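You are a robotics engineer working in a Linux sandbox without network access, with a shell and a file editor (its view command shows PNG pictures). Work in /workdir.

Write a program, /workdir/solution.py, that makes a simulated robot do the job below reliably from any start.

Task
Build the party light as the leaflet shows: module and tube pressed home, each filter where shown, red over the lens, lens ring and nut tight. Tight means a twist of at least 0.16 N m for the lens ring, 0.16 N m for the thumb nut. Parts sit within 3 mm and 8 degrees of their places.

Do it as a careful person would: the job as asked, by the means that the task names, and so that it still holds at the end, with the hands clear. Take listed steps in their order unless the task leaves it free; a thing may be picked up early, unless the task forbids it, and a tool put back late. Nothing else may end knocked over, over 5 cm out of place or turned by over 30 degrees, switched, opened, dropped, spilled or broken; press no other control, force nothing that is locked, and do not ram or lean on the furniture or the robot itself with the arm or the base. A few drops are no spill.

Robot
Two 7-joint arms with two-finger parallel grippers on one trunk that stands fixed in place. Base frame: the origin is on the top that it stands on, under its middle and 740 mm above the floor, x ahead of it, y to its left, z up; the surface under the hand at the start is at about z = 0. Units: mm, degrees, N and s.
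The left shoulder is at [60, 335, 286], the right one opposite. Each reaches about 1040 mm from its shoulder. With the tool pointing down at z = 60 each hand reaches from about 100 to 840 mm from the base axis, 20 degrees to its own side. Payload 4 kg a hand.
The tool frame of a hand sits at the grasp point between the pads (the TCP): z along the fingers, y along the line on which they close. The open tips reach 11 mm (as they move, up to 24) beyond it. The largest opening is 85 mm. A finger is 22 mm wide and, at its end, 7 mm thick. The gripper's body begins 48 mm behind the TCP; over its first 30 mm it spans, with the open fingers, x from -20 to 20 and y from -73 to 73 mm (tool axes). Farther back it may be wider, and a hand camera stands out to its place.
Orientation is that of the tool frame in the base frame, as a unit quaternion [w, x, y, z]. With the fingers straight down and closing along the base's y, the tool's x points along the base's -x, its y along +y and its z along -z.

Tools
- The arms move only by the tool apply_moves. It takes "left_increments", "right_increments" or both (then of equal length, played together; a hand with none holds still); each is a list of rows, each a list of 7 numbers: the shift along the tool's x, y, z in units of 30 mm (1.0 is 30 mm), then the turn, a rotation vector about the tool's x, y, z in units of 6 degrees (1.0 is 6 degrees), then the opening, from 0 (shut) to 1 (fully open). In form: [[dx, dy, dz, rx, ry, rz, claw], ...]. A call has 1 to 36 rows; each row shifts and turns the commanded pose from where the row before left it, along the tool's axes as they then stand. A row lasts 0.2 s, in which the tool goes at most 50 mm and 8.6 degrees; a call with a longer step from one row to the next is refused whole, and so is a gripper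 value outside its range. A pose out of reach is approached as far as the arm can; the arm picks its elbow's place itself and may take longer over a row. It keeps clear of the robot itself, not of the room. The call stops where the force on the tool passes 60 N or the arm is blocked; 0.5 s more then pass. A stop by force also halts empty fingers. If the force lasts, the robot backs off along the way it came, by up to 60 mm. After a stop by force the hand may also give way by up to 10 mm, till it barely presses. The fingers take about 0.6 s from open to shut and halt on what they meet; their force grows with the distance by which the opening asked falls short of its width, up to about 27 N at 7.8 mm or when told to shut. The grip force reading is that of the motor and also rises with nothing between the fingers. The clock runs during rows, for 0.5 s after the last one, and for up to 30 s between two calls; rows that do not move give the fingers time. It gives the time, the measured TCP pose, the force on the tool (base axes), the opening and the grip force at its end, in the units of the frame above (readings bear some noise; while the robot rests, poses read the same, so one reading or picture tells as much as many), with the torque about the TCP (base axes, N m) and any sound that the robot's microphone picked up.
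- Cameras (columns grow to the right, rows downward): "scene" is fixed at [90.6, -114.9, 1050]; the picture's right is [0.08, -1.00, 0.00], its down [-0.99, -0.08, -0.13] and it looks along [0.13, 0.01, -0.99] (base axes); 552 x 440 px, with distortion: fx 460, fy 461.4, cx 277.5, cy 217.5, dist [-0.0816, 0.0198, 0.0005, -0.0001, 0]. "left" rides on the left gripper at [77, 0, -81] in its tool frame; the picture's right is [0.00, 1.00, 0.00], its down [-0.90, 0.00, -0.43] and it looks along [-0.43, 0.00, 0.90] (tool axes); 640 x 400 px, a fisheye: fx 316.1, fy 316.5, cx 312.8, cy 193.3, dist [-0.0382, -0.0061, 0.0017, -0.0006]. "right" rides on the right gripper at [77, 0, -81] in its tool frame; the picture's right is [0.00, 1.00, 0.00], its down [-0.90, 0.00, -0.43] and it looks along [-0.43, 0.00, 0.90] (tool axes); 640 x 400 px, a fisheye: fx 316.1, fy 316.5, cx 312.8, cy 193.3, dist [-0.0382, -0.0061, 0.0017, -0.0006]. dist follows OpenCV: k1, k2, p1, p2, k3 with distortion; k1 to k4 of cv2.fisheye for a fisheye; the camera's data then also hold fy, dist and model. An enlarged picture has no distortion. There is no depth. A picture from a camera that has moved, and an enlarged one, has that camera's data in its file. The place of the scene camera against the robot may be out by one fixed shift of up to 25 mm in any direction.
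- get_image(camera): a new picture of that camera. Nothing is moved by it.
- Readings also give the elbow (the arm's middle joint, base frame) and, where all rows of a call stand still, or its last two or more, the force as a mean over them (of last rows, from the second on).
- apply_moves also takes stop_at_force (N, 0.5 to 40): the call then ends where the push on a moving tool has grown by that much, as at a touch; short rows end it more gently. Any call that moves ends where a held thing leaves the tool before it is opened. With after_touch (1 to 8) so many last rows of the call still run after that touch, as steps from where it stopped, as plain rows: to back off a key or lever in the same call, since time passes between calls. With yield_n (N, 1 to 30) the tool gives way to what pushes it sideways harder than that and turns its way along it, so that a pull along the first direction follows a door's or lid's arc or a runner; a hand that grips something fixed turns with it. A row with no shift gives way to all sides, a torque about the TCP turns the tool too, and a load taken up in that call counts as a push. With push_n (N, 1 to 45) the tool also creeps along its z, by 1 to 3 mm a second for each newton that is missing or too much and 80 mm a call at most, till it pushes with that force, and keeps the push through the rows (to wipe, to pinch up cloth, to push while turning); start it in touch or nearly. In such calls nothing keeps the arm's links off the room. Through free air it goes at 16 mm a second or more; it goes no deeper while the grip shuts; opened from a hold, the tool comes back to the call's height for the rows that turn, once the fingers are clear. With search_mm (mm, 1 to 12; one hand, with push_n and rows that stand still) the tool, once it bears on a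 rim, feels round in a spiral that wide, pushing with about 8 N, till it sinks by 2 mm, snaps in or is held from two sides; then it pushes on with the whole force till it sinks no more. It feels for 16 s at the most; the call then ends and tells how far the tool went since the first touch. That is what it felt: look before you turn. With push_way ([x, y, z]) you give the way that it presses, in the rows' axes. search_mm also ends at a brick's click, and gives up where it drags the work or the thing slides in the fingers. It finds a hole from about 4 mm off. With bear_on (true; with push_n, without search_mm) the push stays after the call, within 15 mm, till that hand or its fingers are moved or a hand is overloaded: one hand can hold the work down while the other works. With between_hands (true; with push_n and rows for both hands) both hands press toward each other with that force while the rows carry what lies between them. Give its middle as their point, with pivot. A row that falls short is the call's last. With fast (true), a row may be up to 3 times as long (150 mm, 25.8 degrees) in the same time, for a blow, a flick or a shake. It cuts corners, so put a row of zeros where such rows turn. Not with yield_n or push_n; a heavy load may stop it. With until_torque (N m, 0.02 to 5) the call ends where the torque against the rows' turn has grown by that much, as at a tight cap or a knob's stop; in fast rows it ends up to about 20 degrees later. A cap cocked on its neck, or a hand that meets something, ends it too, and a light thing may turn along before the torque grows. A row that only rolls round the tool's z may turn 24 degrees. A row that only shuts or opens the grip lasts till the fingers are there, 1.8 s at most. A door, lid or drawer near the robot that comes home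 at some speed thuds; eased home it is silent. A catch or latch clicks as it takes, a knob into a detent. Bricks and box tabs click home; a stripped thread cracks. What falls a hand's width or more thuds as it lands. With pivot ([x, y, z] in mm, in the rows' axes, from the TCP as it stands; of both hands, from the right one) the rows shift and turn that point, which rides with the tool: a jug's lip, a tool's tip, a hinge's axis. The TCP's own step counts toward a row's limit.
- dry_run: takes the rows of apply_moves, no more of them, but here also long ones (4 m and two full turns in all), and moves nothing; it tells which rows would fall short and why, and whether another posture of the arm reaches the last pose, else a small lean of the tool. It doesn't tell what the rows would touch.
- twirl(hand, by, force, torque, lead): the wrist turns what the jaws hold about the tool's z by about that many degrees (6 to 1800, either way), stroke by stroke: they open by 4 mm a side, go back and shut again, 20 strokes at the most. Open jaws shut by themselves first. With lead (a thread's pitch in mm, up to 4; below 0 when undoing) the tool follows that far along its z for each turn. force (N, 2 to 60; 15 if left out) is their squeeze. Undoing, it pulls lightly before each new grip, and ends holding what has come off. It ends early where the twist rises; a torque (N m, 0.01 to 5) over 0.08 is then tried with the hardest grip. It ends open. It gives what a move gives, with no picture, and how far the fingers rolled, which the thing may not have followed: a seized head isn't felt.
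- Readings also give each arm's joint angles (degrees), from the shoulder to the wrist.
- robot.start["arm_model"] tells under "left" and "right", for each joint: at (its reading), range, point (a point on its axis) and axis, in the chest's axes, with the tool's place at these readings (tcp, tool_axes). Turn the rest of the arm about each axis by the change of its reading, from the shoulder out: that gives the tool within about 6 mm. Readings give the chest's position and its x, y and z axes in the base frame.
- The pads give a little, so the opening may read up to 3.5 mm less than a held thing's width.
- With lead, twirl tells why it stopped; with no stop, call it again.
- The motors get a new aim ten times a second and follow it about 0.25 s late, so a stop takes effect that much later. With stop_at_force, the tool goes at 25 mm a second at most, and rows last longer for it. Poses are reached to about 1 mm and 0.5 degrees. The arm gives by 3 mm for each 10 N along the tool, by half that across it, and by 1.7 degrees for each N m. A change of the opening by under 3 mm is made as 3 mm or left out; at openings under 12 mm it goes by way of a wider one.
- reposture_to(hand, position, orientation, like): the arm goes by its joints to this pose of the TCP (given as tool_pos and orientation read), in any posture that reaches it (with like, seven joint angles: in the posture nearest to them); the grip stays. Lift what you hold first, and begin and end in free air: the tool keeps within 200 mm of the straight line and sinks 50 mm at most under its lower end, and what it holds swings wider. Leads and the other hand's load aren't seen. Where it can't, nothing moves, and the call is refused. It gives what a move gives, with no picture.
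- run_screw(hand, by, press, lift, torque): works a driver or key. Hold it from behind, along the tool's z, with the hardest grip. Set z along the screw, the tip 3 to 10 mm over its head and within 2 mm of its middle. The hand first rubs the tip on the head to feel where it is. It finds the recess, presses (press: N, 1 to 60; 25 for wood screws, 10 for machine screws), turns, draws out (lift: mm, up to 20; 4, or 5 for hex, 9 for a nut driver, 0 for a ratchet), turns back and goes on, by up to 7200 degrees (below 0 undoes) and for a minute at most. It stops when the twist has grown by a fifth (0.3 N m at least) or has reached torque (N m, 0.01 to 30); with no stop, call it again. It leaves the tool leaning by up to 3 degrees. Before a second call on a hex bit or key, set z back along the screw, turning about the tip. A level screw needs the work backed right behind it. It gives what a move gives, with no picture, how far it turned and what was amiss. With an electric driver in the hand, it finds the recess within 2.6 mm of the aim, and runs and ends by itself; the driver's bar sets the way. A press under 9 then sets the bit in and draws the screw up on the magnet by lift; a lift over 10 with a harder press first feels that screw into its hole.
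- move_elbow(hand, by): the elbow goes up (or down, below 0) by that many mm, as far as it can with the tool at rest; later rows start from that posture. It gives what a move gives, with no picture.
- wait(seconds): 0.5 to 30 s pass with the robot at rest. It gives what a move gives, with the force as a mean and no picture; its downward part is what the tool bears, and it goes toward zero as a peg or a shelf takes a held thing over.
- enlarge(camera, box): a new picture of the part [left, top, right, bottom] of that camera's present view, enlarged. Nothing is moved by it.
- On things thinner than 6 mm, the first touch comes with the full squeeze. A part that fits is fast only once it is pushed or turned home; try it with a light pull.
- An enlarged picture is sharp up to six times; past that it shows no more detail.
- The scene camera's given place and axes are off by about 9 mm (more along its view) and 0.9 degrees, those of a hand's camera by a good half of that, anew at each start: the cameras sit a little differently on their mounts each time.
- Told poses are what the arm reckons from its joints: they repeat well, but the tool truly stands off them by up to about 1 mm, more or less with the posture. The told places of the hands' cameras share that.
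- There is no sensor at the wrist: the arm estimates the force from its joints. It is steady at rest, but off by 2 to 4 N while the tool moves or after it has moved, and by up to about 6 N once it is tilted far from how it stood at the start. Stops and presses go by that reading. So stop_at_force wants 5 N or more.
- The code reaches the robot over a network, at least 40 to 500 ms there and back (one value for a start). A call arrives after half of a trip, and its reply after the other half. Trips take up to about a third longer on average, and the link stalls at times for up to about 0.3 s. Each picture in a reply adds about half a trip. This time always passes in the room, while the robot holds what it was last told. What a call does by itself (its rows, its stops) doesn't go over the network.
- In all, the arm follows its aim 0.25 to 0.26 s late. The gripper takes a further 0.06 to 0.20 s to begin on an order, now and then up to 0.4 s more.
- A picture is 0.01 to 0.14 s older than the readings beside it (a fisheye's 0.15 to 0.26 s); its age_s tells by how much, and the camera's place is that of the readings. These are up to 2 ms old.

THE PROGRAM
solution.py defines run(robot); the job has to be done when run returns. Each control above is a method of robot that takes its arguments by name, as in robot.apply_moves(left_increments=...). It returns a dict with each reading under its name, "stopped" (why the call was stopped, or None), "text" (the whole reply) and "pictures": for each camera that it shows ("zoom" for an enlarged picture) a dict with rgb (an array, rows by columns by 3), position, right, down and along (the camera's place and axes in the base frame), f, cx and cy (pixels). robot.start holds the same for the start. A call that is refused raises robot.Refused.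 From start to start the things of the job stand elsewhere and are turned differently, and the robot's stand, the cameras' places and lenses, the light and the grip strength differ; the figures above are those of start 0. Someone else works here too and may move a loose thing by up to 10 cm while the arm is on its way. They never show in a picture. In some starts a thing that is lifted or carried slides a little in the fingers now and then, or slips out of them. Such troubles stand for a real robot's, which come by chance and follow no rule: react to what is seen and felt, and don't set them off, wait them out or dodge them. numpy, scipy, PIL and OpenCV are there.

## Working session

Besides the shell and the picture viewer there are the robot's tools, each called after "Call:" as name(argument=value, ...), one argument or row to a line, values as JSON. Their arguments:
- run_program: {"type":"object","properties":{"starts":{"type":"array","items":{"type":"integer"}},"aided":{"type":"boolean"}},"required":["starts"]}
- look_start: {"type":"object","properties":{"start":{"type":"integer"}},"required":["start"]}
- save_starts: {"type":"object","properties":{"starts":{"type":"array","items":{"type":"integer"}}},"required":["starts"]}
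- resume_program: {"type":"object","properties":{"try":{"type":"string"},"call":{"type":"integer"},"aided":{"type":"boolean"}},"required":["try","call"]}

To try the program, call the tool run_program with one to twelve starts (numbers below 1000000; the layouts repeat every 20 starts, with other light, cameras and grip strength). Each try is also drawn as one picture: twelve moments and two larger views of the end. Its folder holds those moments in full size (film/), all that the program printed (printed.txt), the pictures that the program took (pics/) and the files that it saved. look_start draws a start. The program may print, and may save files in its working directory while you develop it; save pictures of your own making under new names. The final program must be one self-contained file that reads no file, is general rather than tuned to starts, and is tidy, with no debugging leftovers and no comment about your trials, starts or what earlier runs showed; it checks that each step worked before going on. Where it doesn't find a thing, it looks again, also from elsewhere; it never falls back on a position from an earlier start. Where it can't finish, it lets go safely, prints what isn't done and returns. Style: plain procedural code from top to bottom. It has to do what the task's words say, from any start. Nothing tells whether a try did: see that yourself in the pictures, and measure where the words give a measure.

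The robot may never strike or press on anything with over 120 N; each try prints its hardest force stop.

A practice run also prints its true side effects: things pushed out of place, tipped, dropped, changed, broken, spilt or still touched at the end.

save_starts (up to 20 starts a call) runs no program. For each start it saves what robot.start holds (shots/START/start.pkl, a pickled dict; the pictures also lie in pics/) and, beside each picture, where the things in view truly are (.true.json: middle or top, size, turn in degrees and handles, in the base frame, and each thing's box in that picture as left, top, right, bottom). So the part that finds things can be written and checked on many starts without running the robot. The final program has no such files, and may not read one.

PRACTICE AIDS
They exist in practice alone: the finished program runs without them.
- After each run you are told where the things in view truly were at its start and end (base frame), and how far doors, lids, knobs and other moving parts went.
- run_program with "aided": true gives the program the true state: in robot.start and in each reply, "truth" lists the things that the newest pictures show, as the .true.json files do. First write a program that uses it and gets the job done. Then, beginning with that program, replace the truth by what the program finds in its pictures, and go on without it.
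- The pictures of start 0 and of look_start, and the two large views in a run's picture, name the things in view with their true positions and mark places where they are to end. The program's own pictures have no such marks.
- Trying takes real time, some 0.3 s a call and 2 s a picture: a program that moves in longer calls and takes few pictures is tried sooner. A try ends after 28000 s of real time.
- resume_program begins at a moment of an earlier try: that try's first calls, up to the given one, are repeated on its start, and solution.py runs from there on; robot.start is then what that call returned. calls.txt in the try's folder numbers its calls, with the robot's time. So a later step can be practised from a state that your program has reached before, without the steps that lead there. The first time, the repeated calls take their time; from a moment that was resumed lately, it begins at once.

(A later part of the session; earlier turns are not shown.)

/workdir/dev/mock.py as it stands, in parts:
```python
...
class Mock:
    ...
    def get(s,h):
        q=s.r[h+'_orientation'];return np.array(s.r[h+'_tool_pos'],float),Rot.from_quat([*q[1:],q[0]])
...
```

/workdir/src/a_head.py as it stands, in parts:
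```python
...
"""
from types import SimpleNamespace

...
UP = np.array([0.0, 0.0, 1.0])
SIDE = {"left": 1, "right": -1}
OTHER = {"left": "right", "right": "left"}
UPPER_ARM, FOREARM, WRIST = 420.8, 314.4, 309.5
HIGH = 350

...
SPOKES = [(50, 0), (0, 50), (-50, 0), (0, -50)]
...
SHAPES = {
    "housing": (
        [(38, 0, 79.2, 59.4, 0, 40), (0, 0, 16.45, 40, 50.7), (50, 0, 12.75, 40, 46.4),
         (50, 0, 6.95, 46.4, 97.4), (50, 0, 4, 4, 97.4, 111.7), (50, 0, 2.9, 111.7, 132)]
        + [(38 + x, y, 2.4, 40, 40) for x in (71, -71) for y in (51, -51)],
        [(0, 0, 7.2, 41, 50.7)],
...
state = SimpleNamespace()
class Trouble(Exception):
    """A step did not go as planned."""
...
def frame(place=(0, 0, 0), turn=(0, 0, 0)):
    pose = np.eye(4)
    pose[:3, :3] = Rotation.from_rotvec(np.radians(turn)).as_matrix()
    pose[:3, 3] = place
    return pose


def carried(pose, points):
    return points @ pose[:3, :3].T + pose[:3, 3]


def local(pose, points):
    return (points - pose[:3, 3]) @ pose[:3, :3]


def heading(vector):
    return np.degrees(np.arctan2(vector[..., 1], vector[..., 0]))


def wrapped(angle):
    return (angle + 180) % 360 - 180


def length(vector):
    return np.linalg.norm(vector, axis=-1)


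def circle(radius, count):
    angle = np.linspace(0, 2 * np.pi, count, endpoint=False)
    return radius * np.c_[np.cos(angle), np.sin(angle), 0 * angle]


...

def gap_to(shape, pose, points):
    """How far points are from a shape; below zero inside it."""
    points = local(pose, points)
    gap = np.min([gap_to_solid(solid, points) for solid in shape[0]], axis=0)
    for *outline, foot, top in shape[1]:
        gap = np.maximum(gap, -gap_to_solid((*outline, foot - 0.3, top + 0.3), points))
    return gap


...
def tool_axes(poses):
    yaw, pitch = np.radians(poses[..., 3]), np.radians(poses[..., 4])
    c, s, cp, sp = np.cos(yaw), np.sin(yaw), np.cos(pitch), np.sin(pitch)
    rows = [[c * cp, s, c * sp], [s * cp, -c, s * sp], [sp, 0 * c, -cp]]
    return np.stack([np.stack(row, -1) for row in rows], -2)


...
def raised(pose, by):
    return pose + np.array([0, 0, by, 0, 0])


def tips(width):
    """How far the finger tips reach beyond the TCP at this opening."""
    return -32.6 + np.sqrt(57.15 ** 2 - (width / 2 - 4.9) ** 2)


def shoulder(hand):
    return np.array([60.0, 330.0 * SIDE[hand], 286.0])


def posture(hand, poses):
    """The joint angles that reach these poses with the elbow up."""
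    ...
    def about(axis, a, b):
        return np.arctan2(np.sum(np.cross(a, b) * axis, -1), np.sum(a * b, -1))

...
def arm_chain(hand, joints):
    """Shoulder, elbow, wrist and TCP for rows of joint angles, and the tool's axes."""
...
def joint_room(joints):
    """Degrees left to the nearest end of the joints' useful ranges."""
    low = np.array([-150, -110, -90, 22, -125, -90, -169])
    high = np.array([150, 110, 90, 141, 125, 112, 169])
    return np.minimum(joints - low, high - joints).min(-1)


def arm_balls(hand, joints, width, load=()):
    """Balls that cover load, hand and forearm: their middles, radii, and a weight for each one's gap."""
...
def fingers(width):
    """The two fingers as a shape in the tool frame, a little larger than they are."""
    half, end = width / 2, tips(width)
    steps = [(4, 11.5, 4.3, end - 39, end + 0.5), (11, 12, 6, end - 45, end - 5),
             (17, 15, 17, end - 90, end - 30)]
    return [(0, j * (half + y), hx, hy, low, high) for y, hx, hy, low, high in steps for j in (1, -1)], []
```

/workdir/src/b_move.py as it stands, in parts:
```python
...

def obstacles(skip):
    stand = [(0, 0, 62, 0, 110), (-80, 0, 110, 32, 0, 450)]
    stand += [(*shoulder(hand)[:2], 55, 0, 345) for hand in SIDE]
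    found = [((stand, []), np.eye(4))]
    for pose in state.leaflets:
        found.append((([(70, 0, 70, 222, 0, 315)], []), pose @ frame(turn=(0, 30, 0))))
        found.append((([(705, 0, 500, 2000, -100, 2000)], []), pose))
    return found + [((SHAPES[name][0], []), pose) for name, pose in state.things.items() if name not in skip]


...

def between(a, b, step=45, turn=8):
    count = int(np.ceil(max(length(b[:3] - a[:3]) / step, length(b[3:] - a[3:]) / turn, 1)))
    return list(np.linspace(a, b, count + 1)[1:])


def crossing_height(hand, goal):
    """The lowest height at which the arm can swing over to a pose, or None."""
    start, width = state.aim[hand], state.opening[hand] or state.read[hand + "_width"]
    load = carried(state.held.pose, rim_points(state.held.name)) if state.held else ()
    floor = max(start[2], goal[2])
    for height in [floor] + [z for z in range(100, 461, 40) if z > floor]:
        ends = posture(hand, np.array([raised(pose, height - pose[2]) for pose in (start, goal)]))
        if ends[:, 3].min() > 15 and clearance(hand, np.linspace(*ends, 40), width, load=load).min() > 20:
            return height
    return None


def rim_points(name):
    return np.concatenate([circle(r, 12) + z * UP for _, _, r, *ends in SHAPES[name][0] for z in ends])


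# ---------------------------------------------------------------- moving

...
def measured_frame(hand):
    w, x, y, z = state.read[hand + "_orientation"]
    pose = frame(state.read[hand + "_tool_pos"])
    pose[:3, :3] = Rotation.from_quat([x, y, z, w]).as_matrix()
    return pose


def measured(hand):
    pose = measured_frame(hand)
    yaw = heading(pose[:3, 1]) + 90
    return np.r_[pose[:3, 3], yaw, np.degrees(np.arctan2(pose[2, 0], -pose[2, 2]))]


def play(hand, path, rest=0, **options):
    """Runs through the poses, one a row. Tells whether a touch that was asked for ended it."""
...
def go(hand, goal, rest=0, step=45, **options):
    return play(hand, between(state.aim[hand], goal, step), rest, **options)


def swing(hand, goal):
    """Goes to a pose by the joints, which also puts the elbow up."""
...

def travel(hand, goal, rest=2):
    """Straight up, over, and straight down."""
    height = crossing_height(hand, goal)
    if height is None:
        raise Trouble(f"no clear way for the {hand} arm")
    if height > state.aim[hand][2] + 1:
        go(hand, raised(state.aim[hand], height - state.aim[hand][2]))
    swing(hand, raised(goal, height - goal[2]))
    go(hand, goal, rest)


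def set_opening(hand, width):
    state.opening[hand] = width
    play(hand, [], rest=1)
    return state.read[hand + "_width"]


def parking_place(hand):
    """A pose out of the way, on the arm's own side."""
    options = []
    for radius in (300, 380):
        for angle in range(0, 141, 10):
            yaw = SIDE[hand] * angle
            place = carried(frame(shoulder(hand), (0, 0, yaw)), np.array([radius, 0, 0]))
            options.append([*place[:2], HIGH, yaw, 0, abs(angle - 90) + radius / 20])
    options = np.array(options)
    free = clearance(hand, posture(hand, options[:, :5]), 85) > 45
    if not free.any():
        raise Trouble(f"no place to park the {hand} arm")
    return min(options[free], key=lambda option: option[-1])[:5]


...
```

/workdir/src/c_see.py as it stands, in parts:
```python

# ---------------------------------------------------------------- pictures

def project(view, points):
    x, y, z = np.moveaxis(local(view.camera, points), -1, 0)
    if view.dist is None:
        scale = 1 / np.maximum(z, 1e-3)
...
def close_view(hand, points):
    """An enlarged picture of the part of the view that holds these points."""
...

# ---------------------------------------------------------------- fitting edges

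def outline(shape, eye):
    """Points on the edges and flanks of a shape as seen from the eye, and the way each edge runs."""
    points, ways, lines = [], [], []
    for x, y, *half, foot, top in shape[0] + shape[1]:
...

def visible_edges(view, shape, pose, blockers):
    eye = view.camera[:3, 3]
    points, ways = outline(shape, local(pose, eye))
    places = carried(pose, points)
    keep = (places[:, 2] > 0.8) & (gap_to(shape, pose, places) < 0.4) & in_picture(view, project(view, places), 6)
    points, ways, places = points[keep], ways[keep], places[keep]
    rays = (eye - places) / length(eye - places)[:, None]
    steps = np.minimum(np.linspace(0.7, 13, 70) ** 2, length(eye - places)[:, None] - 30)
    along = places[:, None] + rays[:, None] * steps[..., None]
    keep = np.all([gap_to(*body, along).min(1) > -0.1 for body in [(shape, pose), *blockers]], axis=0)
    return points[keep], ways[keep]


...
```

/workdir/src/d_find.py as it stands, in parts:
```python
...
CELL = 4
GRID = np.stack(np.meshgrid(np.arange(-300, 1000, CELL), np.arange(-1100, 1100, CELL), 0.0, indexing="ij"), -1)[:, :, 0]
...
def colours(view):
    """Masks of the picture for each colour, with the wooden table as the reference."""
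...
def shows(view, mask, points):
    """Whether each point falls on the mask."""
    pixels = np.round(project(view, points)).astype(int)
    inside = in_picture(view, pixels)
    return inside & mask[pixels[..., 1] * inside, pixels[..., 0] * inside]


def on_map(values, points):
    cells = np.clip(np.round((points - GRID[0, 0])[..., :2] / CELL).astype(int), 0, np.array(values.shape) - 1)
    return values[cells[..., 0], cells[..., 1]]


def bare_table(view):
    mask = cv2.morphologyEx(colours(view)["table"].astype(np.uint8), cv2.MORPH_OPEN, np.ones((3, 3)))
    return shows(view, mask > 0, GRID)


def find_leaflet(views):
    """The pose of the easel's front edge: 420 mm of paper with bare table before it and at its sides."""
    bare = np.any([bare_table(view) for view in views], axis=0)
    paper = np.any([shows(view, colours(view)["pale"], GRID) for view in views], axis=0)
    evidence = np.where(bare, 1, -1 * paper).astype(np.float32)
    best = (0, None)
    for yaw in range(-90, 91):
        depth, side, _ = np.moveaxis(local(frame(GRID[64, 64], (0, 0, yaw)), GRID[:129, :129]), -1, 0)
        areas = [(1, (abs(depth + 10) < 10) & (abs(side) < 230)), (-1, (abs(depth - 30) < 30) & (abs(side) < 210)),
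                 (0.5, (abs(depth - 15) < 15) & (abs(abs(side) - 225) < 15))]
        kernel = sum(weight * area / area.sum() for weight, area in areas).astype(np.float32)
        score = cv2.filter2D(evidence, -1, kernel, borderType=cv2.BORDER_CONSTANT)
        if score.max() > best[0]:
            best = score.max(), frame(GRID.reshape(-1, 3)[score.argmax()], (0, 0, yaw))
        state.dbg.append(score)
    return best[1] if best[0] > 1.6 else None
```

```bash
cd /workdir && python3 - <<'E'
s=open('src/d_find.py').read()
s=s.replace("        state.dbg.append(score)\n","")
a=s.index('def bare_table');b=s.index('def find_leaflet')
s=s[:a]+'''def blobs(mask, across):
    """The mask without what is narrower than so many cells."""
    brush = cv2.getStructuringElement(cv2.MORPH_ELLIPSE, (across, across))
    return cv2.morphologyEx(mask.astype(np.uint8), cv2.MORPH_OPEN, brush) > 0


def add_to_map(view):
    masks = colours(view)
    _, labels = cv2.connectedComponents(shows(view, blobs(masks["table"], 3), GRID).astype(np.uint8))
    state.bare |= labels == np.argmax(np.bincount(labels.ravel(), minlength=2)[1:]) + 1
    state.paper |= shows(view, masks["pale"], GRID)


def map_clutter():
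    """Whatever hides the table and is no part of the job, with a height that goes by its size and place."""
    for name, pose in state.things.items():
        state.bare |= gap_to(body(name), pose, GRID + 8 * UP) < 16
    depth, side, _ = np.moveaxis(local(state.leaflet, GRID), -1, 0)
    hidden = ~state.bare & ((depth < -15) | (abs(side) > 260))
    state.clutter = [(CELL * distance_transform_edt(~mask), top) for mask, top in
                     [(blobs(hidden, 3), 20), (blobs(hidden, 17), 60), (blobs(hidden & (depth > -15), 17), 280)]]


def find_leaflet():
    """The pose of the easel's front edge: 420 mm of paper with bare table before it and at its sides."""
    evidence = np.where(state.bare, 1, -1 * state.paper).astype(np.float32)
    best = (1.7, None)
    for yaw in range(-90, 91):
        depth, side, _ = np.moveaxis(local(frame(GRID[64, 64], (0, 0, yaw)), GRID[:129, :129]), -1, 0)
        areas = [(1, (abs(depth + 10) < 10) & (abs(side) < 230)), (-1, (abs(depth - 30) < 30) & (abs(side) < 210)),
                 (0.5, (abs(depth - 15) < 15) & (abs(abs(side) - 225) < 15))]
        kernel = sum(weight * area / area.sum() for weight, area in areas).astype(np.float32)
        score = cv2.filter2D(evidence, -1, kernel, borderType=cv2.BORDER_CONSTANT)
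        if score.max() > best[0]:
            best = score.max(), frame(GRID.reshape(-1, 3)[score.argmax()], (0, 0, yaw))
    return best[1]
'''
open('src/d_find.py','w').write(s)

s=open('src/a_head.py').read()
s=s.replace('''def gap_to(shape''','''def body(name):
    """The shape of a thing with its hollows filled."""
    return SHAPES[name][0], []


def gap_to(shape''')
open('src/a_head.py','w').write(s)

s=open('src/b_move.py').read()
a=s.index('def obstacles');b=s.index('def between')
s=s[:a]+'''def obstacles():
    stand = [(0, 0, 62, 0, 110), (-80, 0, 110, 32, 0, 450)]
    stand += [(*shoulder(hand)[:2], 55, 0, 345) for hand in SIDE]
    easel, wall = [(70, 0, 70, 222, 0, 315)], [(705, 0, 500, 2000, -100, 2000)]
    return [((stand, []), np.eye(4)), ((easel, []), state.leaflet @ frame(turn=(0, 30, 0))),
            ((wall, []), state.leaflet)] + [(body(name), pose) for name, pose in state.things.items()]


def room_at(points):
    gaps = [gap_to(shape, pose, points) for shape, pose in obstacles()]
    gaps += [np.maximum(on_map(spread, points), points[..., 2] - top) for spread, top in state.clutter]
    return np.min(gaps, axis=0)


def clearance(hand, joints, width, load=()):
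    """The least gap, for each posture, between the arm with its load and all that is known to be about."""
    middles, radii, weights = arm_balls(hand, joints, width, load)
    chain = arm_chain(OTHER[hand], posture(OTHER[hand], state.parking[OTHER[hand]])[None])[0][0]
    spine = np.concatenate([np.linspace(a, b, 6) for a, b in zip(chain, chain[1:])])
    other_arm = (length(middles[:, :, None] - spine) - np.repeat([65, 65, 95], 6)).min(-1)
    return ((np.min([middles[..., 2], room_at(middles), other_arm], axis=0) - radii) * weights).min(-1)


'''+s[b:]
s=s.replace('''def between(a, b, step=45, turn=8):
    count''','''def between(a, b, step=45, turn=8):
    b = np.r_[b[:3], a[3] + wrapped(b[3] - a[3]), b[4]]
    count''')
a=s.index('def crossing_height');b=s.index('# ---------------------------------------------------------------- moving')
s=s[:a]+'''def crossing_height(hand, goal):
    """The lowest height at which the arm can swing over to a pose, or None."""
    start, width = state.aim[hand], state.opening[hand] or state.read[hand + "_width"]
    load = carried(state.held.pose, contour(state.held.name)[::8]) if state.held else ()
    floor = max(start[2], goal[2], LOW)
    for height in [floor] + [z for z in range(LOW, 461, 40) if z > floor]:
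        ends = posture(hand, np.array([raised(pose, height - pose[2]) for pose in (start, goal)]))
        gaps = clearance(hand, np.linspace(*ends, 40), width, load)
        if ends[:, 3].min() > 15 and gaps.min() > np.clip(gaps[[0, -1]].min() - 3, 0, 20):
            return height
    return None


'''+s[b:]
a=s.index('def travel')
s=s[:a]+'''def travel(hand, goal, rest=2):
    """Straight up, over, and straight down, with the other arm parked."""
    if not state.parked[OTHER[hand]]:
        park(OTHER[hand])
    height = crossing_height(hand, goal)
    if height is None:
        raise Trouble(f"no clear way for the {hand} arm")
    state.parked[hand] = False
    if height > state.aim[hand][2] + 1:
        go(hand, raised(state.aim[hand], height - state.aim[hand][2]))
    swing(hand, raised(goal, height - goal[2]))
    go(hand, goal, rest)


def set_opening(hand, width):
    state.opening[hand] = width
    play(hand, [], rest=1)
    return state.read[hand + "_width"]


def park(hand):
    """Takes an arm out of the way, to its own side."""
    for angle in sorted(range(-60, 141, 10), key=lambda angle: abs(angle - 88)):
        yaw = SIDE[hand] * angle
        place = np.r_[carried(frame(shoulder(hand), (0, 0, yaw)), np.array([300, 0, 0]))[:2], HIGH, yaw, 0]
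        if clearance(hand, posture(hand, place[None]), 85)[0] > 40 and crossing_height(hand, place):
            travel(hand, place, rest=0)
            state.parking[hand], state.parked[hand] = place, True
            return
    raise Trouble(f"no place to park the {hand} arm")
'''
open('src/b_move.py','w').write(s)
s=open('src/a_head.py').read()
s=s.replace('HIGH = 350','LOW, HIGH = 190, 350')
open('src/a_head.py','w').write(s)

s=open('src/c_see.py').read()
s=s.replace('''def visible_edges(''','''def contour(name):
    return outline(SHAPES[name], np.full(3, 1000))[0]


def visible_edges(''')
s+='''

def calibrate(hand):
    """Finds how the camera sits on its hand from a picture of the open finger pads."""
    end = tips(85) + 0.4
    pads = [(0, j * (42.66 + y), 11, half, end - 37.4, end) for j in (1, -1) for y, half in ((0.75, 0.75), (4.05, 2.55))]
    view = close_view(hand, carried(measured_frame(hand), outline((pads, []), UP)[0]))
    guesses = [frame(depth * view.camera[:3, 2]) @ view.tool for depth in (0, -3, 3, -6, 6)]
    pose, quality = max((fit(view, (pads, []), guess, (4, 4, 4, 0.5, 0.5, 0.5), 9) for guess in guesses), key=QUALITY)
    if quality > 0.65:
        state.mount[hand] = np.linalg.inv(pose) @ view.camera
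    state.calibrated[hand] = quality > 0.65
'''
s=s.replace('''# ---------------------------------------------------------------- fitting edges
''','''# ---------------------------------------------------------------- fitting edges

QUALITY = itemgetter(1)

''')
open('src/c_see.py','w').write(s)
s=open('src/a_head.py').read()
s=s.replace('from types import','from operator import itemgetter\nfrom types import')
open('src/a_head.py','w').write(s)
E
cat > src/e_scan.py <<'E'


# ---------------------------------------------------------------- finding the parts

def band(radius, height, x=0, y=0):
    return circle(radius, 12) + (x, y, height)


def box_band(margin, height):
    ring = circle(1, 24)
    return ring / abs(ring).max(1)[:, None] * (79 + margin, 59 + margin, 0) + (38, 0, height)


# Points of each thing, and the colour that a picture shows there.
SIGNS = {
    "housing": [(band(29, 40), "dark"), (box_band(-12, 40), "dark"), (band(12, 51), "pale"), (box_band(22, 0), "table")],
    "wheel": [(band(27, 6), "pale"), (band(67, 6), "pale"), (band(84, 3), "table"),
              (np.concatenate([band(9, 3, x, y) for x, y in SPOKES]), "table")],
    "tube": [(band(17, 41), "grey"), (band(18, 37), "grey"), (band(38, 22), "table")],
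    "ring": [(band(18.5, 14), "dark"), (band(8, 14), "grey"), (band(33, 6), "table")],
    "module": [(band(6, 18), "pale"), (band(4, 4), "gold"), (band(6, 24), "pale"), (band(23, 16), "table")],
    "nut": [(band(7, 15), "gold"), (band(11, 13), "gold"), (band(24, 6), "table")],
    **{name: [(band(5, 12), colour), (band(12, 13), colour), (band(26, 6), "table")]
       for name, colour in dict(red="red", yellow="gold", blue="blue", green="green").items()},
}
LOOKOUTS = [(300, 280), (300, 30), (300, -30), (300, -280), (180, -520), (480, -450), (180, 520), (480, 400),
            (160, 120), (160, -120), (420, 120), (420, -120), (-20, -600), (-20, 600)]


def stances(name):
    """The ways in which a thing may rest on the table."""
    if name == "module":
        return [frame(11.4 * UP, yaw * UP) @ frame((-18, 0, 0), (0, 90, 0)) for yaw in range(0, 360, 15)]
    return [frame(turn=yaw * UP) for yaw in {"housing": range(0, 360, 4), "wheel": range(0, 90, 4)}.get(name, [0])]


def likeness(view, masks, signs, pose, places):
    """Shifts a pose to each of the places; gives those where the colours agree, and how well they do."""
    scores = np.ones(len(places))
    for points, colour in signs:
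        share = shows(view, masks[colour], places[:, None] + carried(pose, points)).mean(1)
        places, scores = places[share > 0.3], (scores * share)[share > 0.3]
    return places, scores


def candidates(view, name):
    """Places where the picture has the colours of a thing, best first, each with its likeliest poses."""
    masks, found = colours(view), []
    places = GRID[length((GRID - view.camera[:3, 3])[..., :2]) < 400]
    places = likeness(view, masks, SIGNS[name][:1], stances(name)[0], places)[0]
    places = places[np.min([gap_to(*thing, places + 5 * UP) for thing in obstacles()], axis=0) > 0]
    for stance in stances(name):
        found += [(score, place, stance) for place, score in zip(*likeness(view, masks, SIGNS[name], stance, places))]
    found.sort(key=lambda entry: -entry[0])
    while found and found[0][0] > 0.15:
        best = found[0][1]
        poses = {id(stance): frame(place) @ stance for _, place, stance in found[::-1] if length(place - best) < 12}
        order = dict.fromkeys(id(stance) for _, place, stance in found if length(place - best) < 12)
        yield [poses[key] for key in order][:6]
        found = [entry for entry in found if length(entry[1] - best) > 30]


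def blockers(view, name):
    """What may hide a thing from the camera."""
    near = [(SHAPES[other], pose) for other, pose in state.things.items() if other != name]
    if state.held and state.held.name != name:
        near.append((SHAPES[state.held.name], view.tool @ state.held.pose))
    return near + [(fingers(view.width), view.tool)]


def fit_in_place(view, name, pose, reach=10):
    """Fits a thing that keeps its height and its way of resting."""
    turn = 8 if name in ("housing", "wheel") or abs(pose[2, 2]) < 0.7 else 0
    return fit(view, SHAPES[name], pose, (6, 6, 0, 0, 0, turn), reach, blockers(view, name))


def scan(hand, names):
    """Looks about from where the hand is, and notes those of the named things that it finds."""
    view = wide_view(hand)
    add_to_map(view)
    for name in names:
        for poses, _ in zip(candidates(view, name), range(3)):
            close = close_view(hand, carried(poses[0], 1.2 * contour(name)))
            pose, quality = max((fit_in_place(close, name, pose) for pose in poses), key=QUALITY)
            if quality > 0.65:
                state.things[name] = pose
                break
    map_clutter()


def viewpoint(spot, distance):
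    """A hand and a pose from which its camera looks at a spot on the table, or None."""
    for hand in sorted(SIDE, key=lambda hand: length(shoulder(hand) - spot)):
        yaw = heading(spot - shoulder(hand))
        poses = np.array([(0, 0, 0, yaw + turn, pitch) for pitch in (25, 0, 45)
                          for turn in (0, 40, -40, 80, -80, 130, -130)])
        poses[:, :3] = spot - tool_axes(poses) @ carried(CAMERA, distance * UP)
        joints = posture(hand, poses)
        for pose in poses[(joint_room(joints) > 3) & (clearance(hand, joints, 85) > 30)]:
            return hand, pose
    return None


def survey(names, spots, least=0):
    """Looks from above one spot after another until all the named things are found."""
    for name in names:
        state.things.pop(name, None)
    for spot in spots:
        missing = [name for name in names if name not in state.things]
        if not missing and least <= 0:
            return
        place = viewpoint(np.array([*spot, 0.0]), 440)
        if place:
            try:
                travel(*place)
            except Trouble:
                continue
            hand, least = place[0], least - 1
            set_opening(hand, 85)
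            if not state.calibrated[hand]:
                calibrate(hand)
            scan(hand, missing)
    missing = [name for name in names if name not in state.things]
    if missing:
        raise Trouble("cannot find the " + ", ".join(missing))


def begin(robot):
    """Reads the start, finds the leaflet and parks both arms."""
    vars(state).update(
        robot=robot, read={}, heard="", held=None, things={}, clutter=[], wood={},
        bare=np.zeros(GRID.shape[:2], bool), paper=np.zeros(GRID.shape[:2], bool),
        mount=dict.fromkeys(SIDE, CAMERA), calibrated=dict.fromkeys(SIDE, False),
        opening=dict.fromkeys(SIDE, 85), parked=dict.fromkeys(SIDE, True))
    note(robot.start)
    state.aim = {hand: measured(hand) for hand in SIDE}
    for hand in SIDE:
        add_to_map(as_view(hand, robot.start["pictures"][hand]))
        go(hand, raised(state.aim[hand], max(0, HIGH - state.aim[hand][2])), rest=2)
        add_to_map(wide_view(hand))
    state.parking = {hand: state.aim[hand].copy() for hand in SIDE}
    state.leaflet = find_leaflet()
    if state.leaflet is None:
        raise Trouble("cannot find the leaflet")
    for hand in SIDE:
        park(hand)
E
python3 - <<'E'
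s=open('/workdir/src/c_see.py').read()
s=s.replace('''# ---------------------------------------------------------------- pictures
''','''# ---------------------------------------------------------------- pictures

CAMERA = frame((77, 0, -81), (0, -25.5, 0)) @ frame(turn=(0, 0, 90))

''')
open('/workdir/src/c_see.py','w').write(s)
E
cat > dev/log.py <<'E'


import pickle as _pk, time as _time
np.set_printoptions(precision=1, suppress=True, linewidth=200)
_N=[0]
_as_view=as_view
def as_view(hand,picture):
    v=_as_view(hand,picture);v.id=None
    if picture is not state.robot.start["pictures"][hand]:
        _N[0]+=1;v.id=_N[0]
        ok,png=cv2.imencode('.png',picture['rgb'])
        _pk.dump(dict(png=png,view={k:x for k,x in vars(v).items() if k!='image'},things=dict(state.things),held=state.held and vars(state.held).copy(),leaflet=getattr(state,'leaflet',None),wood=dict(state.wood),truth=state.read.get('truth')),open(f'v{v.id:03d}.pkl','wb'))
    return v
_LONG=dict(housing='party light housing',wheel='filter wheel',tube='lens tube',ring='lens ring',nut='thumb nut',module='led module',red='red filter',green='green filter',blue='blue filter',yellow='yellow filter')
_LOG=open('log.txt','w')
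def L(*a):print(f"{state.read.get('time',0):6.1f}",*a,file=_LOG,flush=True)
_FITS=[]
_fit=fit
def fit(view,shape,pose,freedom,reach,blockers=(),axes=None):
    P,q=_fit(view,shape,pose,freedom,reach,blockers,axes)
    _FITS.append(dict(id=view.id,shape=shape,pose=pose,freedom=freedom,reach=reach,blockers=blockers,axes=axes,out=P,q=q));_pk.dump(_FITS,open('fits.pkl','wb'))
    n=[k for k in SHAPES if SHAPES[k] is shape]
    L('  fit',view.id,n[0] if n else 'pads',P[:3,3],'moved',(P-pose)[:3,3],Rotation.from_matrix(P[:3,:3]@pose[:3,:3].T).as_rotvec(degrees=True),'q %.2f'%q)
    return P,q
_note=note
def note(reply):
    r=_note(reply)
    x=[l[:110] for l in reply['text'].splitlines() if l.startswith('heard') or 'out of reach' in l]+([reply['stopped'][:110]] if reply.get('stopped') else [])
    if x:L('   !',x)
    return r
def _trace(name):
    f=globals()[name]
    def g(*a,**k):
        L(name,*[x for x in a if isinstance(x,(str,int,float)) or (isinstance(x,np.ndarray) and x.ndim==1)])
        try:return f(*a,**k)
        except Trouble as e:L(name,'TROUBLE',e);raise
    globals()[name]=g
for _n in 'travel scan survey park pick mount put_down seat tighten stage release check'.split():
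    if _n in globals():_trace(_n)
E
cat > dev/e4.py <<'E'


def run(robot):
    begin(robot)
    try:survey(list(SIGNS),LOOKOUTS[:8],least=4)
    except Trouble as e:print(e)
    print(state.read['time'],{k:v[:2,3].round().tolist() for k,v in state.things.items()})
E
cat src/[a-y]_*.py dev/log.py dev/e4.py > solution.py; cat > dev/m1.py <<'E'
import sys,os
exec(open('/workdir/dev/mock.py').read());os.makedirs('/tmp/w',exist_ok=True);os.chdir('/tmp/w')
exec(open('/workdir/solution.py').read())
for s in map(int,sys.argv[1:]):
    r=Mock(s);t=_time.time()
    add_to_map0=add_to_map
    wide_view=lambda hand:SimpleNamespace(**{**vars(as_view(hand,r.start['pictures'][hand])),'camera':CAM[hand]})
    state.read=r.start;CAM={h:measured_frame(h)@CAMERA for h in SIDE}
    begin(r);print(s,state.leaflet[:2,3],state.parking,round(_time.time()-t,1),[(viewpoint(np.array([*p,0.]),440) or '-')[0][0] for p in LOOKOUTS])
E
python3 dev/m1.py 0 16 36 12
```

```text
0 [ 516. -156.] {'left': array([ 60., 630., 350.,  90.,   0.]), 'right': array([  60., -630.,  350.,  -90.,    0.])} 1.6 ['l', 'l', 'r', 'r', 'r', 'r', 'l', 'l', 'l', 'r', 'l', 'r', 'r', 'l']
16 [ 496. -116.] {'left': array([319.8, 180. , 350. , -30. ,   0. ]), 'right': array([  60., -630.,  350.,  -90.,    0.])} 1.5 ['l', 'l', 'r', 'r', 'r', 'r', '-', '-', 'l', 'r', 'l', 'r', 'r', 'l']
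36 [ 472. -104.] {'left': array([289.8, 137.2, 350. , -40. ,   0. ]), 'right': array([  60., -630.,  350.,  -90.,    0.])} 1.5 ['l', 'l', 'r', 'r', 'r', 'r', '-', '-', 'l', 'r', 'l', 'r', 'r', 'l']
12 [424.  52.] {'left': array([ 60., 630., 350.,  90.,   0.]), 'right': array([  60., -630.,  350.,  -90.,    0.])} 1.5 ['l', 'l', 'r', 'r', 'r', 'r', 'l', 'l', 'l', 'r', 'l', 'r', 'r', 'l']
```

Call:
run_program(
  starts=[16,10,12,1,3,11],
  aided=true,
)

```text
start 16: the program ran to its end; ended at 139 s after 90 calls; force stops 0; side effects: none; picture: runs/025_start16/film.png
truly, at the start (base frame, mm): party light housing middle [376.0, -527.0, 66.0], turned 0.0 degrees; filter wheel middle [531.0, -329.0, 12.0], turned 151.0 degrees; red filter middle [234.0, -155.0, 9.0], turned 36.0 degrees; green filter middle [322.0, -113.0, 9.0], turned 93.0 degrees; blue filter middle [621.0, -498.0, 9.0], turned -157.0 degrees; yellow filter middle [573.0, -560.0, 9.0], turned 32.0 degrees; led module middle [239.0, -53.0, 12.0], turned 49.0 degrees; lens tube middle [341.0, -250.0, 21.0], turned 156.0 degrees; lens ring middle [74.0, -128.0, 8.0], turned -89.0 degrees; thumb nut middle [276.0, -225.0, 8.0], turned 20.0 degrees; leaflet middle [558.0, -50.0, 133.0], turned -45.0 degrees; lamp holder block middle [194.0, -202.0, 8.0], turned -45.0 degrees
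truly, at the end (base frame, mm): party light housing middle [376.0, -527.0, 66.0], turned 0.0 degrees; filter wheel middle [531.0, -329.0, 12.0], turned 151.0 degrees; red filter middle [234.0, -155.0, 9.0], turned 36.0 degrees; green filter middle [322.0, -113.0, 9.0], turned 93.0 degrees; blue filter middle [621.0, -498.0, 9.0], turned -157.0 degrees; yellow filter middle [573.0, -560.0, 9.0], turned 32.0 degrees; led module middle [239.0, -53.0, 12.0], turned 49.0 degrees; lens tube middle [341.0, -250.0, 21.0], turned 156.0 degrees; lens ring middle [74.0, -128.0, 8.0], turned -89.0 degrees; thumb nut middle [276.0, -225.0, 8.0], turned 20.0 degrees; pitch knob middle [711.0, -491.0, 9.0], turned -45.0 degrees; leaflet middle [558.0, -50.0, 133.0], turned -45.0 degrees; platter middle [699.0, -624.0, 20.0], turned -45.0 degrees
cannot find the housing, wheel, yellow, blue
123.2 {'module': [231.0, -46.0], 'green': [324.0, -114.0], 'tube': [343.0, -251.0], 'ring': [75.0, -129.0], 'nut': [277.0, -226.0], 'red': [236.0, -156.0]}

start 10: the program ran to its end; ended at 91 s after 50 calls; force stops 0; side effects: none; picture: runs/025_start10/film.png
truly, at the start (base frame, mm): party light housing middle [234.0, -196.0, 66.0], turned 74.0 degrees; filter wheel middle [327.0, -432.0, 12.0], turned -97.0 degrees; red filter middle [188.0, -428.0, 9.0], turned -114.0 degrees; green filter middle [395.0, 147.0, 9.0], turned -136.0 degrees; blue filter middle [87.0, -188.0, 9.0], turned -170.0 degrees; yellow filter middle [4.0, -449.0, 9.0], turned -58.0 degrees; led module middle [108.0, 80.0, 12.0], turned 93.0 degrees; lens tube middle [229.0, 168.0, 21.0], turned 152.0 degrees; lens ring middle [404.0, -14.0, 8.0], turned -132.0 degrees; thumb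 nut middle [281.0, -47.0, 8.0], turned 95.0 degrees; leaflet middle [565.0, -104.0, 133.0], turned -90.0 degrees; volume knob middle [385.0, -590.0, 9.0], turned -90.0 degrees; pitch knob middle [355.0, -550.0, 9.0], turned -90.0 degrees; idler wheel middle [390.0, -650.0, 8.0], turned -90.0 degrees; motor pulley middle [380.0, -710.0, 8.0], turned -90.0 degrees; platter middle [253.0, -635.0, 20.0], turned -90.0 degrees
truly, at the end (base frame, mm): party light housing middle [234.0, -196.0, 66.0], turned 74.0 degrees; filter wheel middle [327.0, -432.0, 12.0], turned -97.0 degrees; red filter middle [188.0, -428.0, 9.0], turned -114.0 degrees; green filter middle [395.0, 147.0, 9.0], turned -136.0 degrees; blue filter middle [87.0, -188.0, 9.0], turned -170.0 degrees; yellow filter middle [4.0, -449.0, 9.0], turned -58.0 degrees; led module middle [108.0, 80.0, 12.0], turned 93.0 degrees; lens tube middle [229.0, 168.0, 21.0], turned 152.0 degrees; lens ring middle [404.0, -14.0, 8.0], turned -132.0 degrees; thumb nut middle [281.0, -47.0, 8.0], turned 95.0 degrees; leaflet middle [565.0, -104.0, 133.0], turned -90.0 degrees; pitch knob middle [355.0, -550.0, 9.0], turned -90.0 degrees
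86.6 {'tube': [231.0, 167.0], 'ring': [406.0, -16.0], 'nut': [283.0, -49.0], 'green': [397.0, 146.0], 'housing': [223.0, -235.0], 'module': [120.0, 86.0], 'blue': [86.0, -190.0], 'wheel': [327.0, -432.0], 'red': [188.0, -428.0], 'yellow': [4.0, -450.0]}

start 12: the program ran to its end; ended at 100 s after 54 calls; force stops 0; side effects: none; picture: runs/025_start12/film.png
truly, at the start (base frame, mm): party light housing middle [197.0, 79.0, 66.0], turned -90.0 degrees; filter wheel middle [218.0, -214.0, 12.0], turned -98.0 degrees; red filter middle [43.0, -108.0, 9.0], turned -180.0 degrees; green filter middle [91.0, 43.0, 9.0], turned 179.0 degrees; blue filter middle [76.0, -56.0, 9.0], turned 71.0 degrees; yellow filter middle [144.0, -57.0, 9.0], turned 12.0 degrees; led module middle [337.0, 250.0, 12.0], turned -52.0 degrees; lens tube middle [315.0, -65.0, 21.0], turned 150.0 degrees; lens ring middle [317.0, 76.0, 8.0], turned 91.0 degrees; thumb nut middle [244.0, 257.0, 8.0], turned 47.0 degrees; leaflet middle [514.0, 56.0, 133.0], turned -89.0 degrees; pitch knob middle [305.0, -350.0, 9.0], turned -90.0 degrees; volume knob middle [335.0, -390.0, 9.0], turned -90.0 degrees
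truly, at the end (base frame, mm): party light housing middle [197.0, 79.0, 66.0], turned -90.0 degrees; filter wheel middle [218.0, -214.0, 12.0], turned -98.0 degrees; red filter middle [43.0, -108.0, 9.0], turned -180.0 degrees; green filter middle [91.0, 43.0, 9.0], turned 179.0 degrees; blue filter middle [76.0, -56.0, 9.0], turned 71.0 degrees; yellow filter middle [144.0, -57.0, 9.0], turned 12.0 degrees; led module middle [337.0, 250.0, 12.0], turned -52.0 degrees; lens tube middle [315.0, -65.0, 21.0], turned 150.0 degrees; lens ring middle [317.0, 76.0, 8.0], turned 91.0 degrees; thumb nut middle [244.0, 257.0, 8.0], turned 47.0 degrees; pitch knob middle [305.0, -350.0, 9.0], turned -90.0 degrees; volume knob middle [335.0, -390.0, 9.0], turned -90.0 degrees; platter middle [203.0, -435.0, 20.0], turned -90.0 degrees; idler wheel middle [340.0, -450.0, 8.0], turned -90.0 degrees; motor pulley middle [330.0, -510.0, 8.0], turned -90.0 degrees
98.2 {'tube': [316.0, -67.0], 'ring': [317.0, 76.0], 'module': [328.0, 240.0], 'nut': [244.0, 256.0], 'yellow': [144.0, -59.0], 'green': [92.0, 42.0], 'housing': [196.0, 115.0], 'wheel': [217.0, -216.0], 'red': [42.0, -110.0], 'blue': [75.0, -58.0]}

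start 1: the program ran to its end; ended at 93 s after 47 calls; force stops 0; side effects: none; picture: runs/025_start1/film.png
truly, at the start (base frame, mm): party light housing middle [264.0, 35.0, 66.0], turned -5.0 degrees; filter wheel middle [387.0, -151.0, 12.0], turned -101.0 degrees; red filter middle [184.0, -321.0, 9.0], turned -81.0 degrees; green filter middle [399.0, 153.0, 9.0], turned 71.0 degrees; blue filter middle [173.0, -136.0, 9.0], turned 126.0 degrees; yellow filter middle [255.0, -149.0, 9.0], turned -130.0 degrees; led module middle [240.0, -70.0, 12.0], turned 75.0 degrees; lens tube middle [394.0, 78.0, 21.0], turned 109.0 degrees; lens ring middle [416.0, 307.0, 8.0], turned 87.0 degrees; thumb nut middle [334.0, 173.0, 8.0], turned -101.0 degrees; leaflet middle [600.0, 22.0, 133.0], turned -88.0 degrees; lamp holder block middle [245.0, 170.0, 8.0], turned -90.0 degrees; pitch knob middle [405.0, -400.0, 9.0], turned -90.0 degrees; volume knob middle [435.0, -440.0, 9.0], turned -90.0 degrees
truly, at the end (base frame, mm): party light housing middle [264.0, 35.0, 66.0], turned -5.0 degrees; filter wheel middle [387.0, -151.0, 12.0], turned -101.0 degrees; red filter middle [184.0, -321.0, 9.0], turned -81.0 degrees; green filter middle [399.0, 153.0, 9.0], turned 71.0 degrees; blue filter middle [173.0, -136.0, 9.0], turned 126.0 degrees; yellow filter middle [255.0, -149.0, 9.0], turned -130.0 degrees; led module middle [240.0, -70.0, 12.0], turned 75.0 degrees; lens tube middle [394.0, 78.0, 21.0], turned 109.0 degrees; lens ring middle [416.0, 307.0, 8.0], turned 87.0 degrees; thumb nut middle [334.0, 173.0, 8.0], turned -101.0 degrees; pitch knob middle [405.0, -400.0, 9.0], turned -90.0 degrees; platter middle [303.0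, -485.0, 20.0], turned -90.0 degrees; volume knob middle [435.0, -440.0, 9.0], turned -90.0 degrees; idler wheel middle [440.0, -500.0, 8.0], turned -90.0 degrees
92.1 {'housing': [227.0, 39.0], 'tube': [395.0, 79.0], 'ring': [416.0, 307.0], 'module': [233.0, -59.0], 'nut': [334.0, 173.0], 'green': [399.0, 153.0], 'wheel': [387.0, -151.0], 'red': [183.0, -321.0], 'yellow': [254.0, -148.0], 'blue': [173.0, -136.0]}

start 3: the program ran to its end; ended at 107 s after 82 calls; force stops 0; side effects: none; picture: runs/025_start3/film.png
truly, at the start (base frame, mm): party light housing middle [386.0, 161.0, 66.0], turned -13.0 degrees; filter wheel middle [414.0, -161.0, 12.0], turned -135.0 degrees; red filter middle [154.0, -241.0, 9.0], turned -24.0 degrees; green filter middle [356.0, 279.0, 9.0], turned 48.0 degrees; blue filter middle [248.0, 15.0, 9.0], turned -103.0 degrees; yellow filter middle [219.0, 131.0, 9.0], turned 174.0 degrees; led module middle [451.0, 395.0, 12.0], turned -64.0 degrees; lens tube middle [314.0, 392.0, 21.0], turned 149.0 degrees; lens ring middle [427.0, 314.0, 8.0], turned -143.0 degrees; thumb nut middle [216.0, 201.0, 8.0], turned -120.0 degrees; leaflet middle [609.0, 179.0, 133.0], turned -89.0 degrees; lamp holder block middle [245.0, 270.0, 8.0], turned -90.0 degrees; pitch knob middle [405.0, -300.0, 9.0], turned -90.0 degrees; volume knob middle [435.0, -340.0, 9.0], turned -90.0 degrees
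truly, at the end (base frame, mm): party light housing middle [386.0, 161.0, 66.0], turned -13.0 degrees; filter wheel middle [414.0, -161.0, 12.0], turned -135.0 degrees; red filter middle [154.0, -241.0, 9.0], turned -24.0 degrees; green filter middle [356.0, 279.0, 9.0], turned 48.0 degrees; blue filter middle [248.0, 15.0, 9.0], turned -103.0 degrees; yellow filter middle [219.0, 131.0, 9.0], turned 174.0 degrees; led module middle [451.0, 395.0, 12.0], turned -64.0 degrees; lens tube middle [314.0, 392.0, 21.0], turned 149.0 degrees; lens ring middle [427.0, 314.0, 8.0], turned -143.0 degrees; thumb nut middle [216.0, 201.0, 8.0], turned -120.0 degrees; lamp holder block middle [245.0, 270.0, 8.0], turned -90.0 degrees; turntable plinth middle [320.0, -640.0, 29.0], turned -90.0 degrees
106.3 {'housing': [349.0, 170.0], 'ring': [427.0, 314.0], 'module': [441.0, 388.0], 'nut': [216.0, 201.0], 'yellow': [219.0, 131.0], 'blue': [249.0, 15.0], 'green': [356.0, 279.0], 'wheel': [413.0, -160.0], 'red': [154.0, -240.0], 'tube': [313.0, 393.0]}

start 11: the program ran to its end; ended at 119 s after 81 calls; force stops 0; side effects: none; picture: runs/025_start11/film.png
truly, at the start (base frame, mm): party light housing middle [295.0, 120.0, 66.0], turned -90.0 degrees; filter wheel middle [379.0, -72.0, 12.0], turned -69.0 degrees; red filter middle [397.0, 91.0, 9.0], turned 10.0 degrees; green filter middle [129.0, 155.0, 9.0], turned -1.0 degrees; blue filter middle [239.0, -146.0, 9.0], turned -64.0 degrees; yellow filter middle [84.0, -88.0, 9.0], turned -149.0 degrees; led module middle [245.0, -5.0, 12.0], turned -153.0 degrees; lens tube middle [440.0, 448.0, 21.0], turned 151.0 degrees; lens ring middle [473.0, 162.0, 8.0], turned 96.0 degrees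; thumb nut middle [111.0, 415.0, 8.0], turned -11.0 degrees; leaflet middle [618.0, 132.0, 133.0], turned -90.0 degrees; pitch knob middle [405.0, -300.0, 9.0], turned -90.0 degrees; lamp holder block middle [245.0, 270.0, 8.0], turned -90.0 degrees; volume knob middle [435.0, -340.0, 9.0], turned -90.0 degrees
truly, at the end (base frame, mm): party light housing middle [295.0, 120.0, 66.0], turned -90.0 degrees; filter wheel middle [379.0, -72.0, 12.0], turned -69.0 degrees; red filter middle [397.0, 91.0, 9.0], turned 10.0 degrees; green filter middle [129.0, 155.0, 9.0], turned -1.0 degrees; blue filter middle [239.0, -146.0, 9.0], turned -64.0 degrees; yellow filter middle [84.0, -88.0, 9.0], turned -149.0 degrees; led module middle [245.0, -5.0, 12.0], turned -153.0 degrees; lens tube middle [440.0, 448.0, 21.0], turned 151.0 degrees; lens ring middle [473.0, 162.0, 8.0], turned 96.0 degrees; thumb nut middle [111.0, 415.0, 8.0], turned -11.0 degrees; lamp holder block middle [245.0, 270.0, 8.0], turned -90.0 degrees; turntable plinth middle [320.0, -640.0, 29.0], turned -90.0 degrees
117.3 {'housing': [294.0, 158.0], 'wheel': [379.0, -72.0], 'ring': [472.0, 162.0], 'nut': [110.0, 415.0], 'red': [396.0, 91.0], 'module': [247.0, -18.0], 'yellow': [83.0, -89.0], 'blue': [238.0, -146.0], 'green': [128.0, 155.0], 'tube': [441.0, 448.0]}
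```

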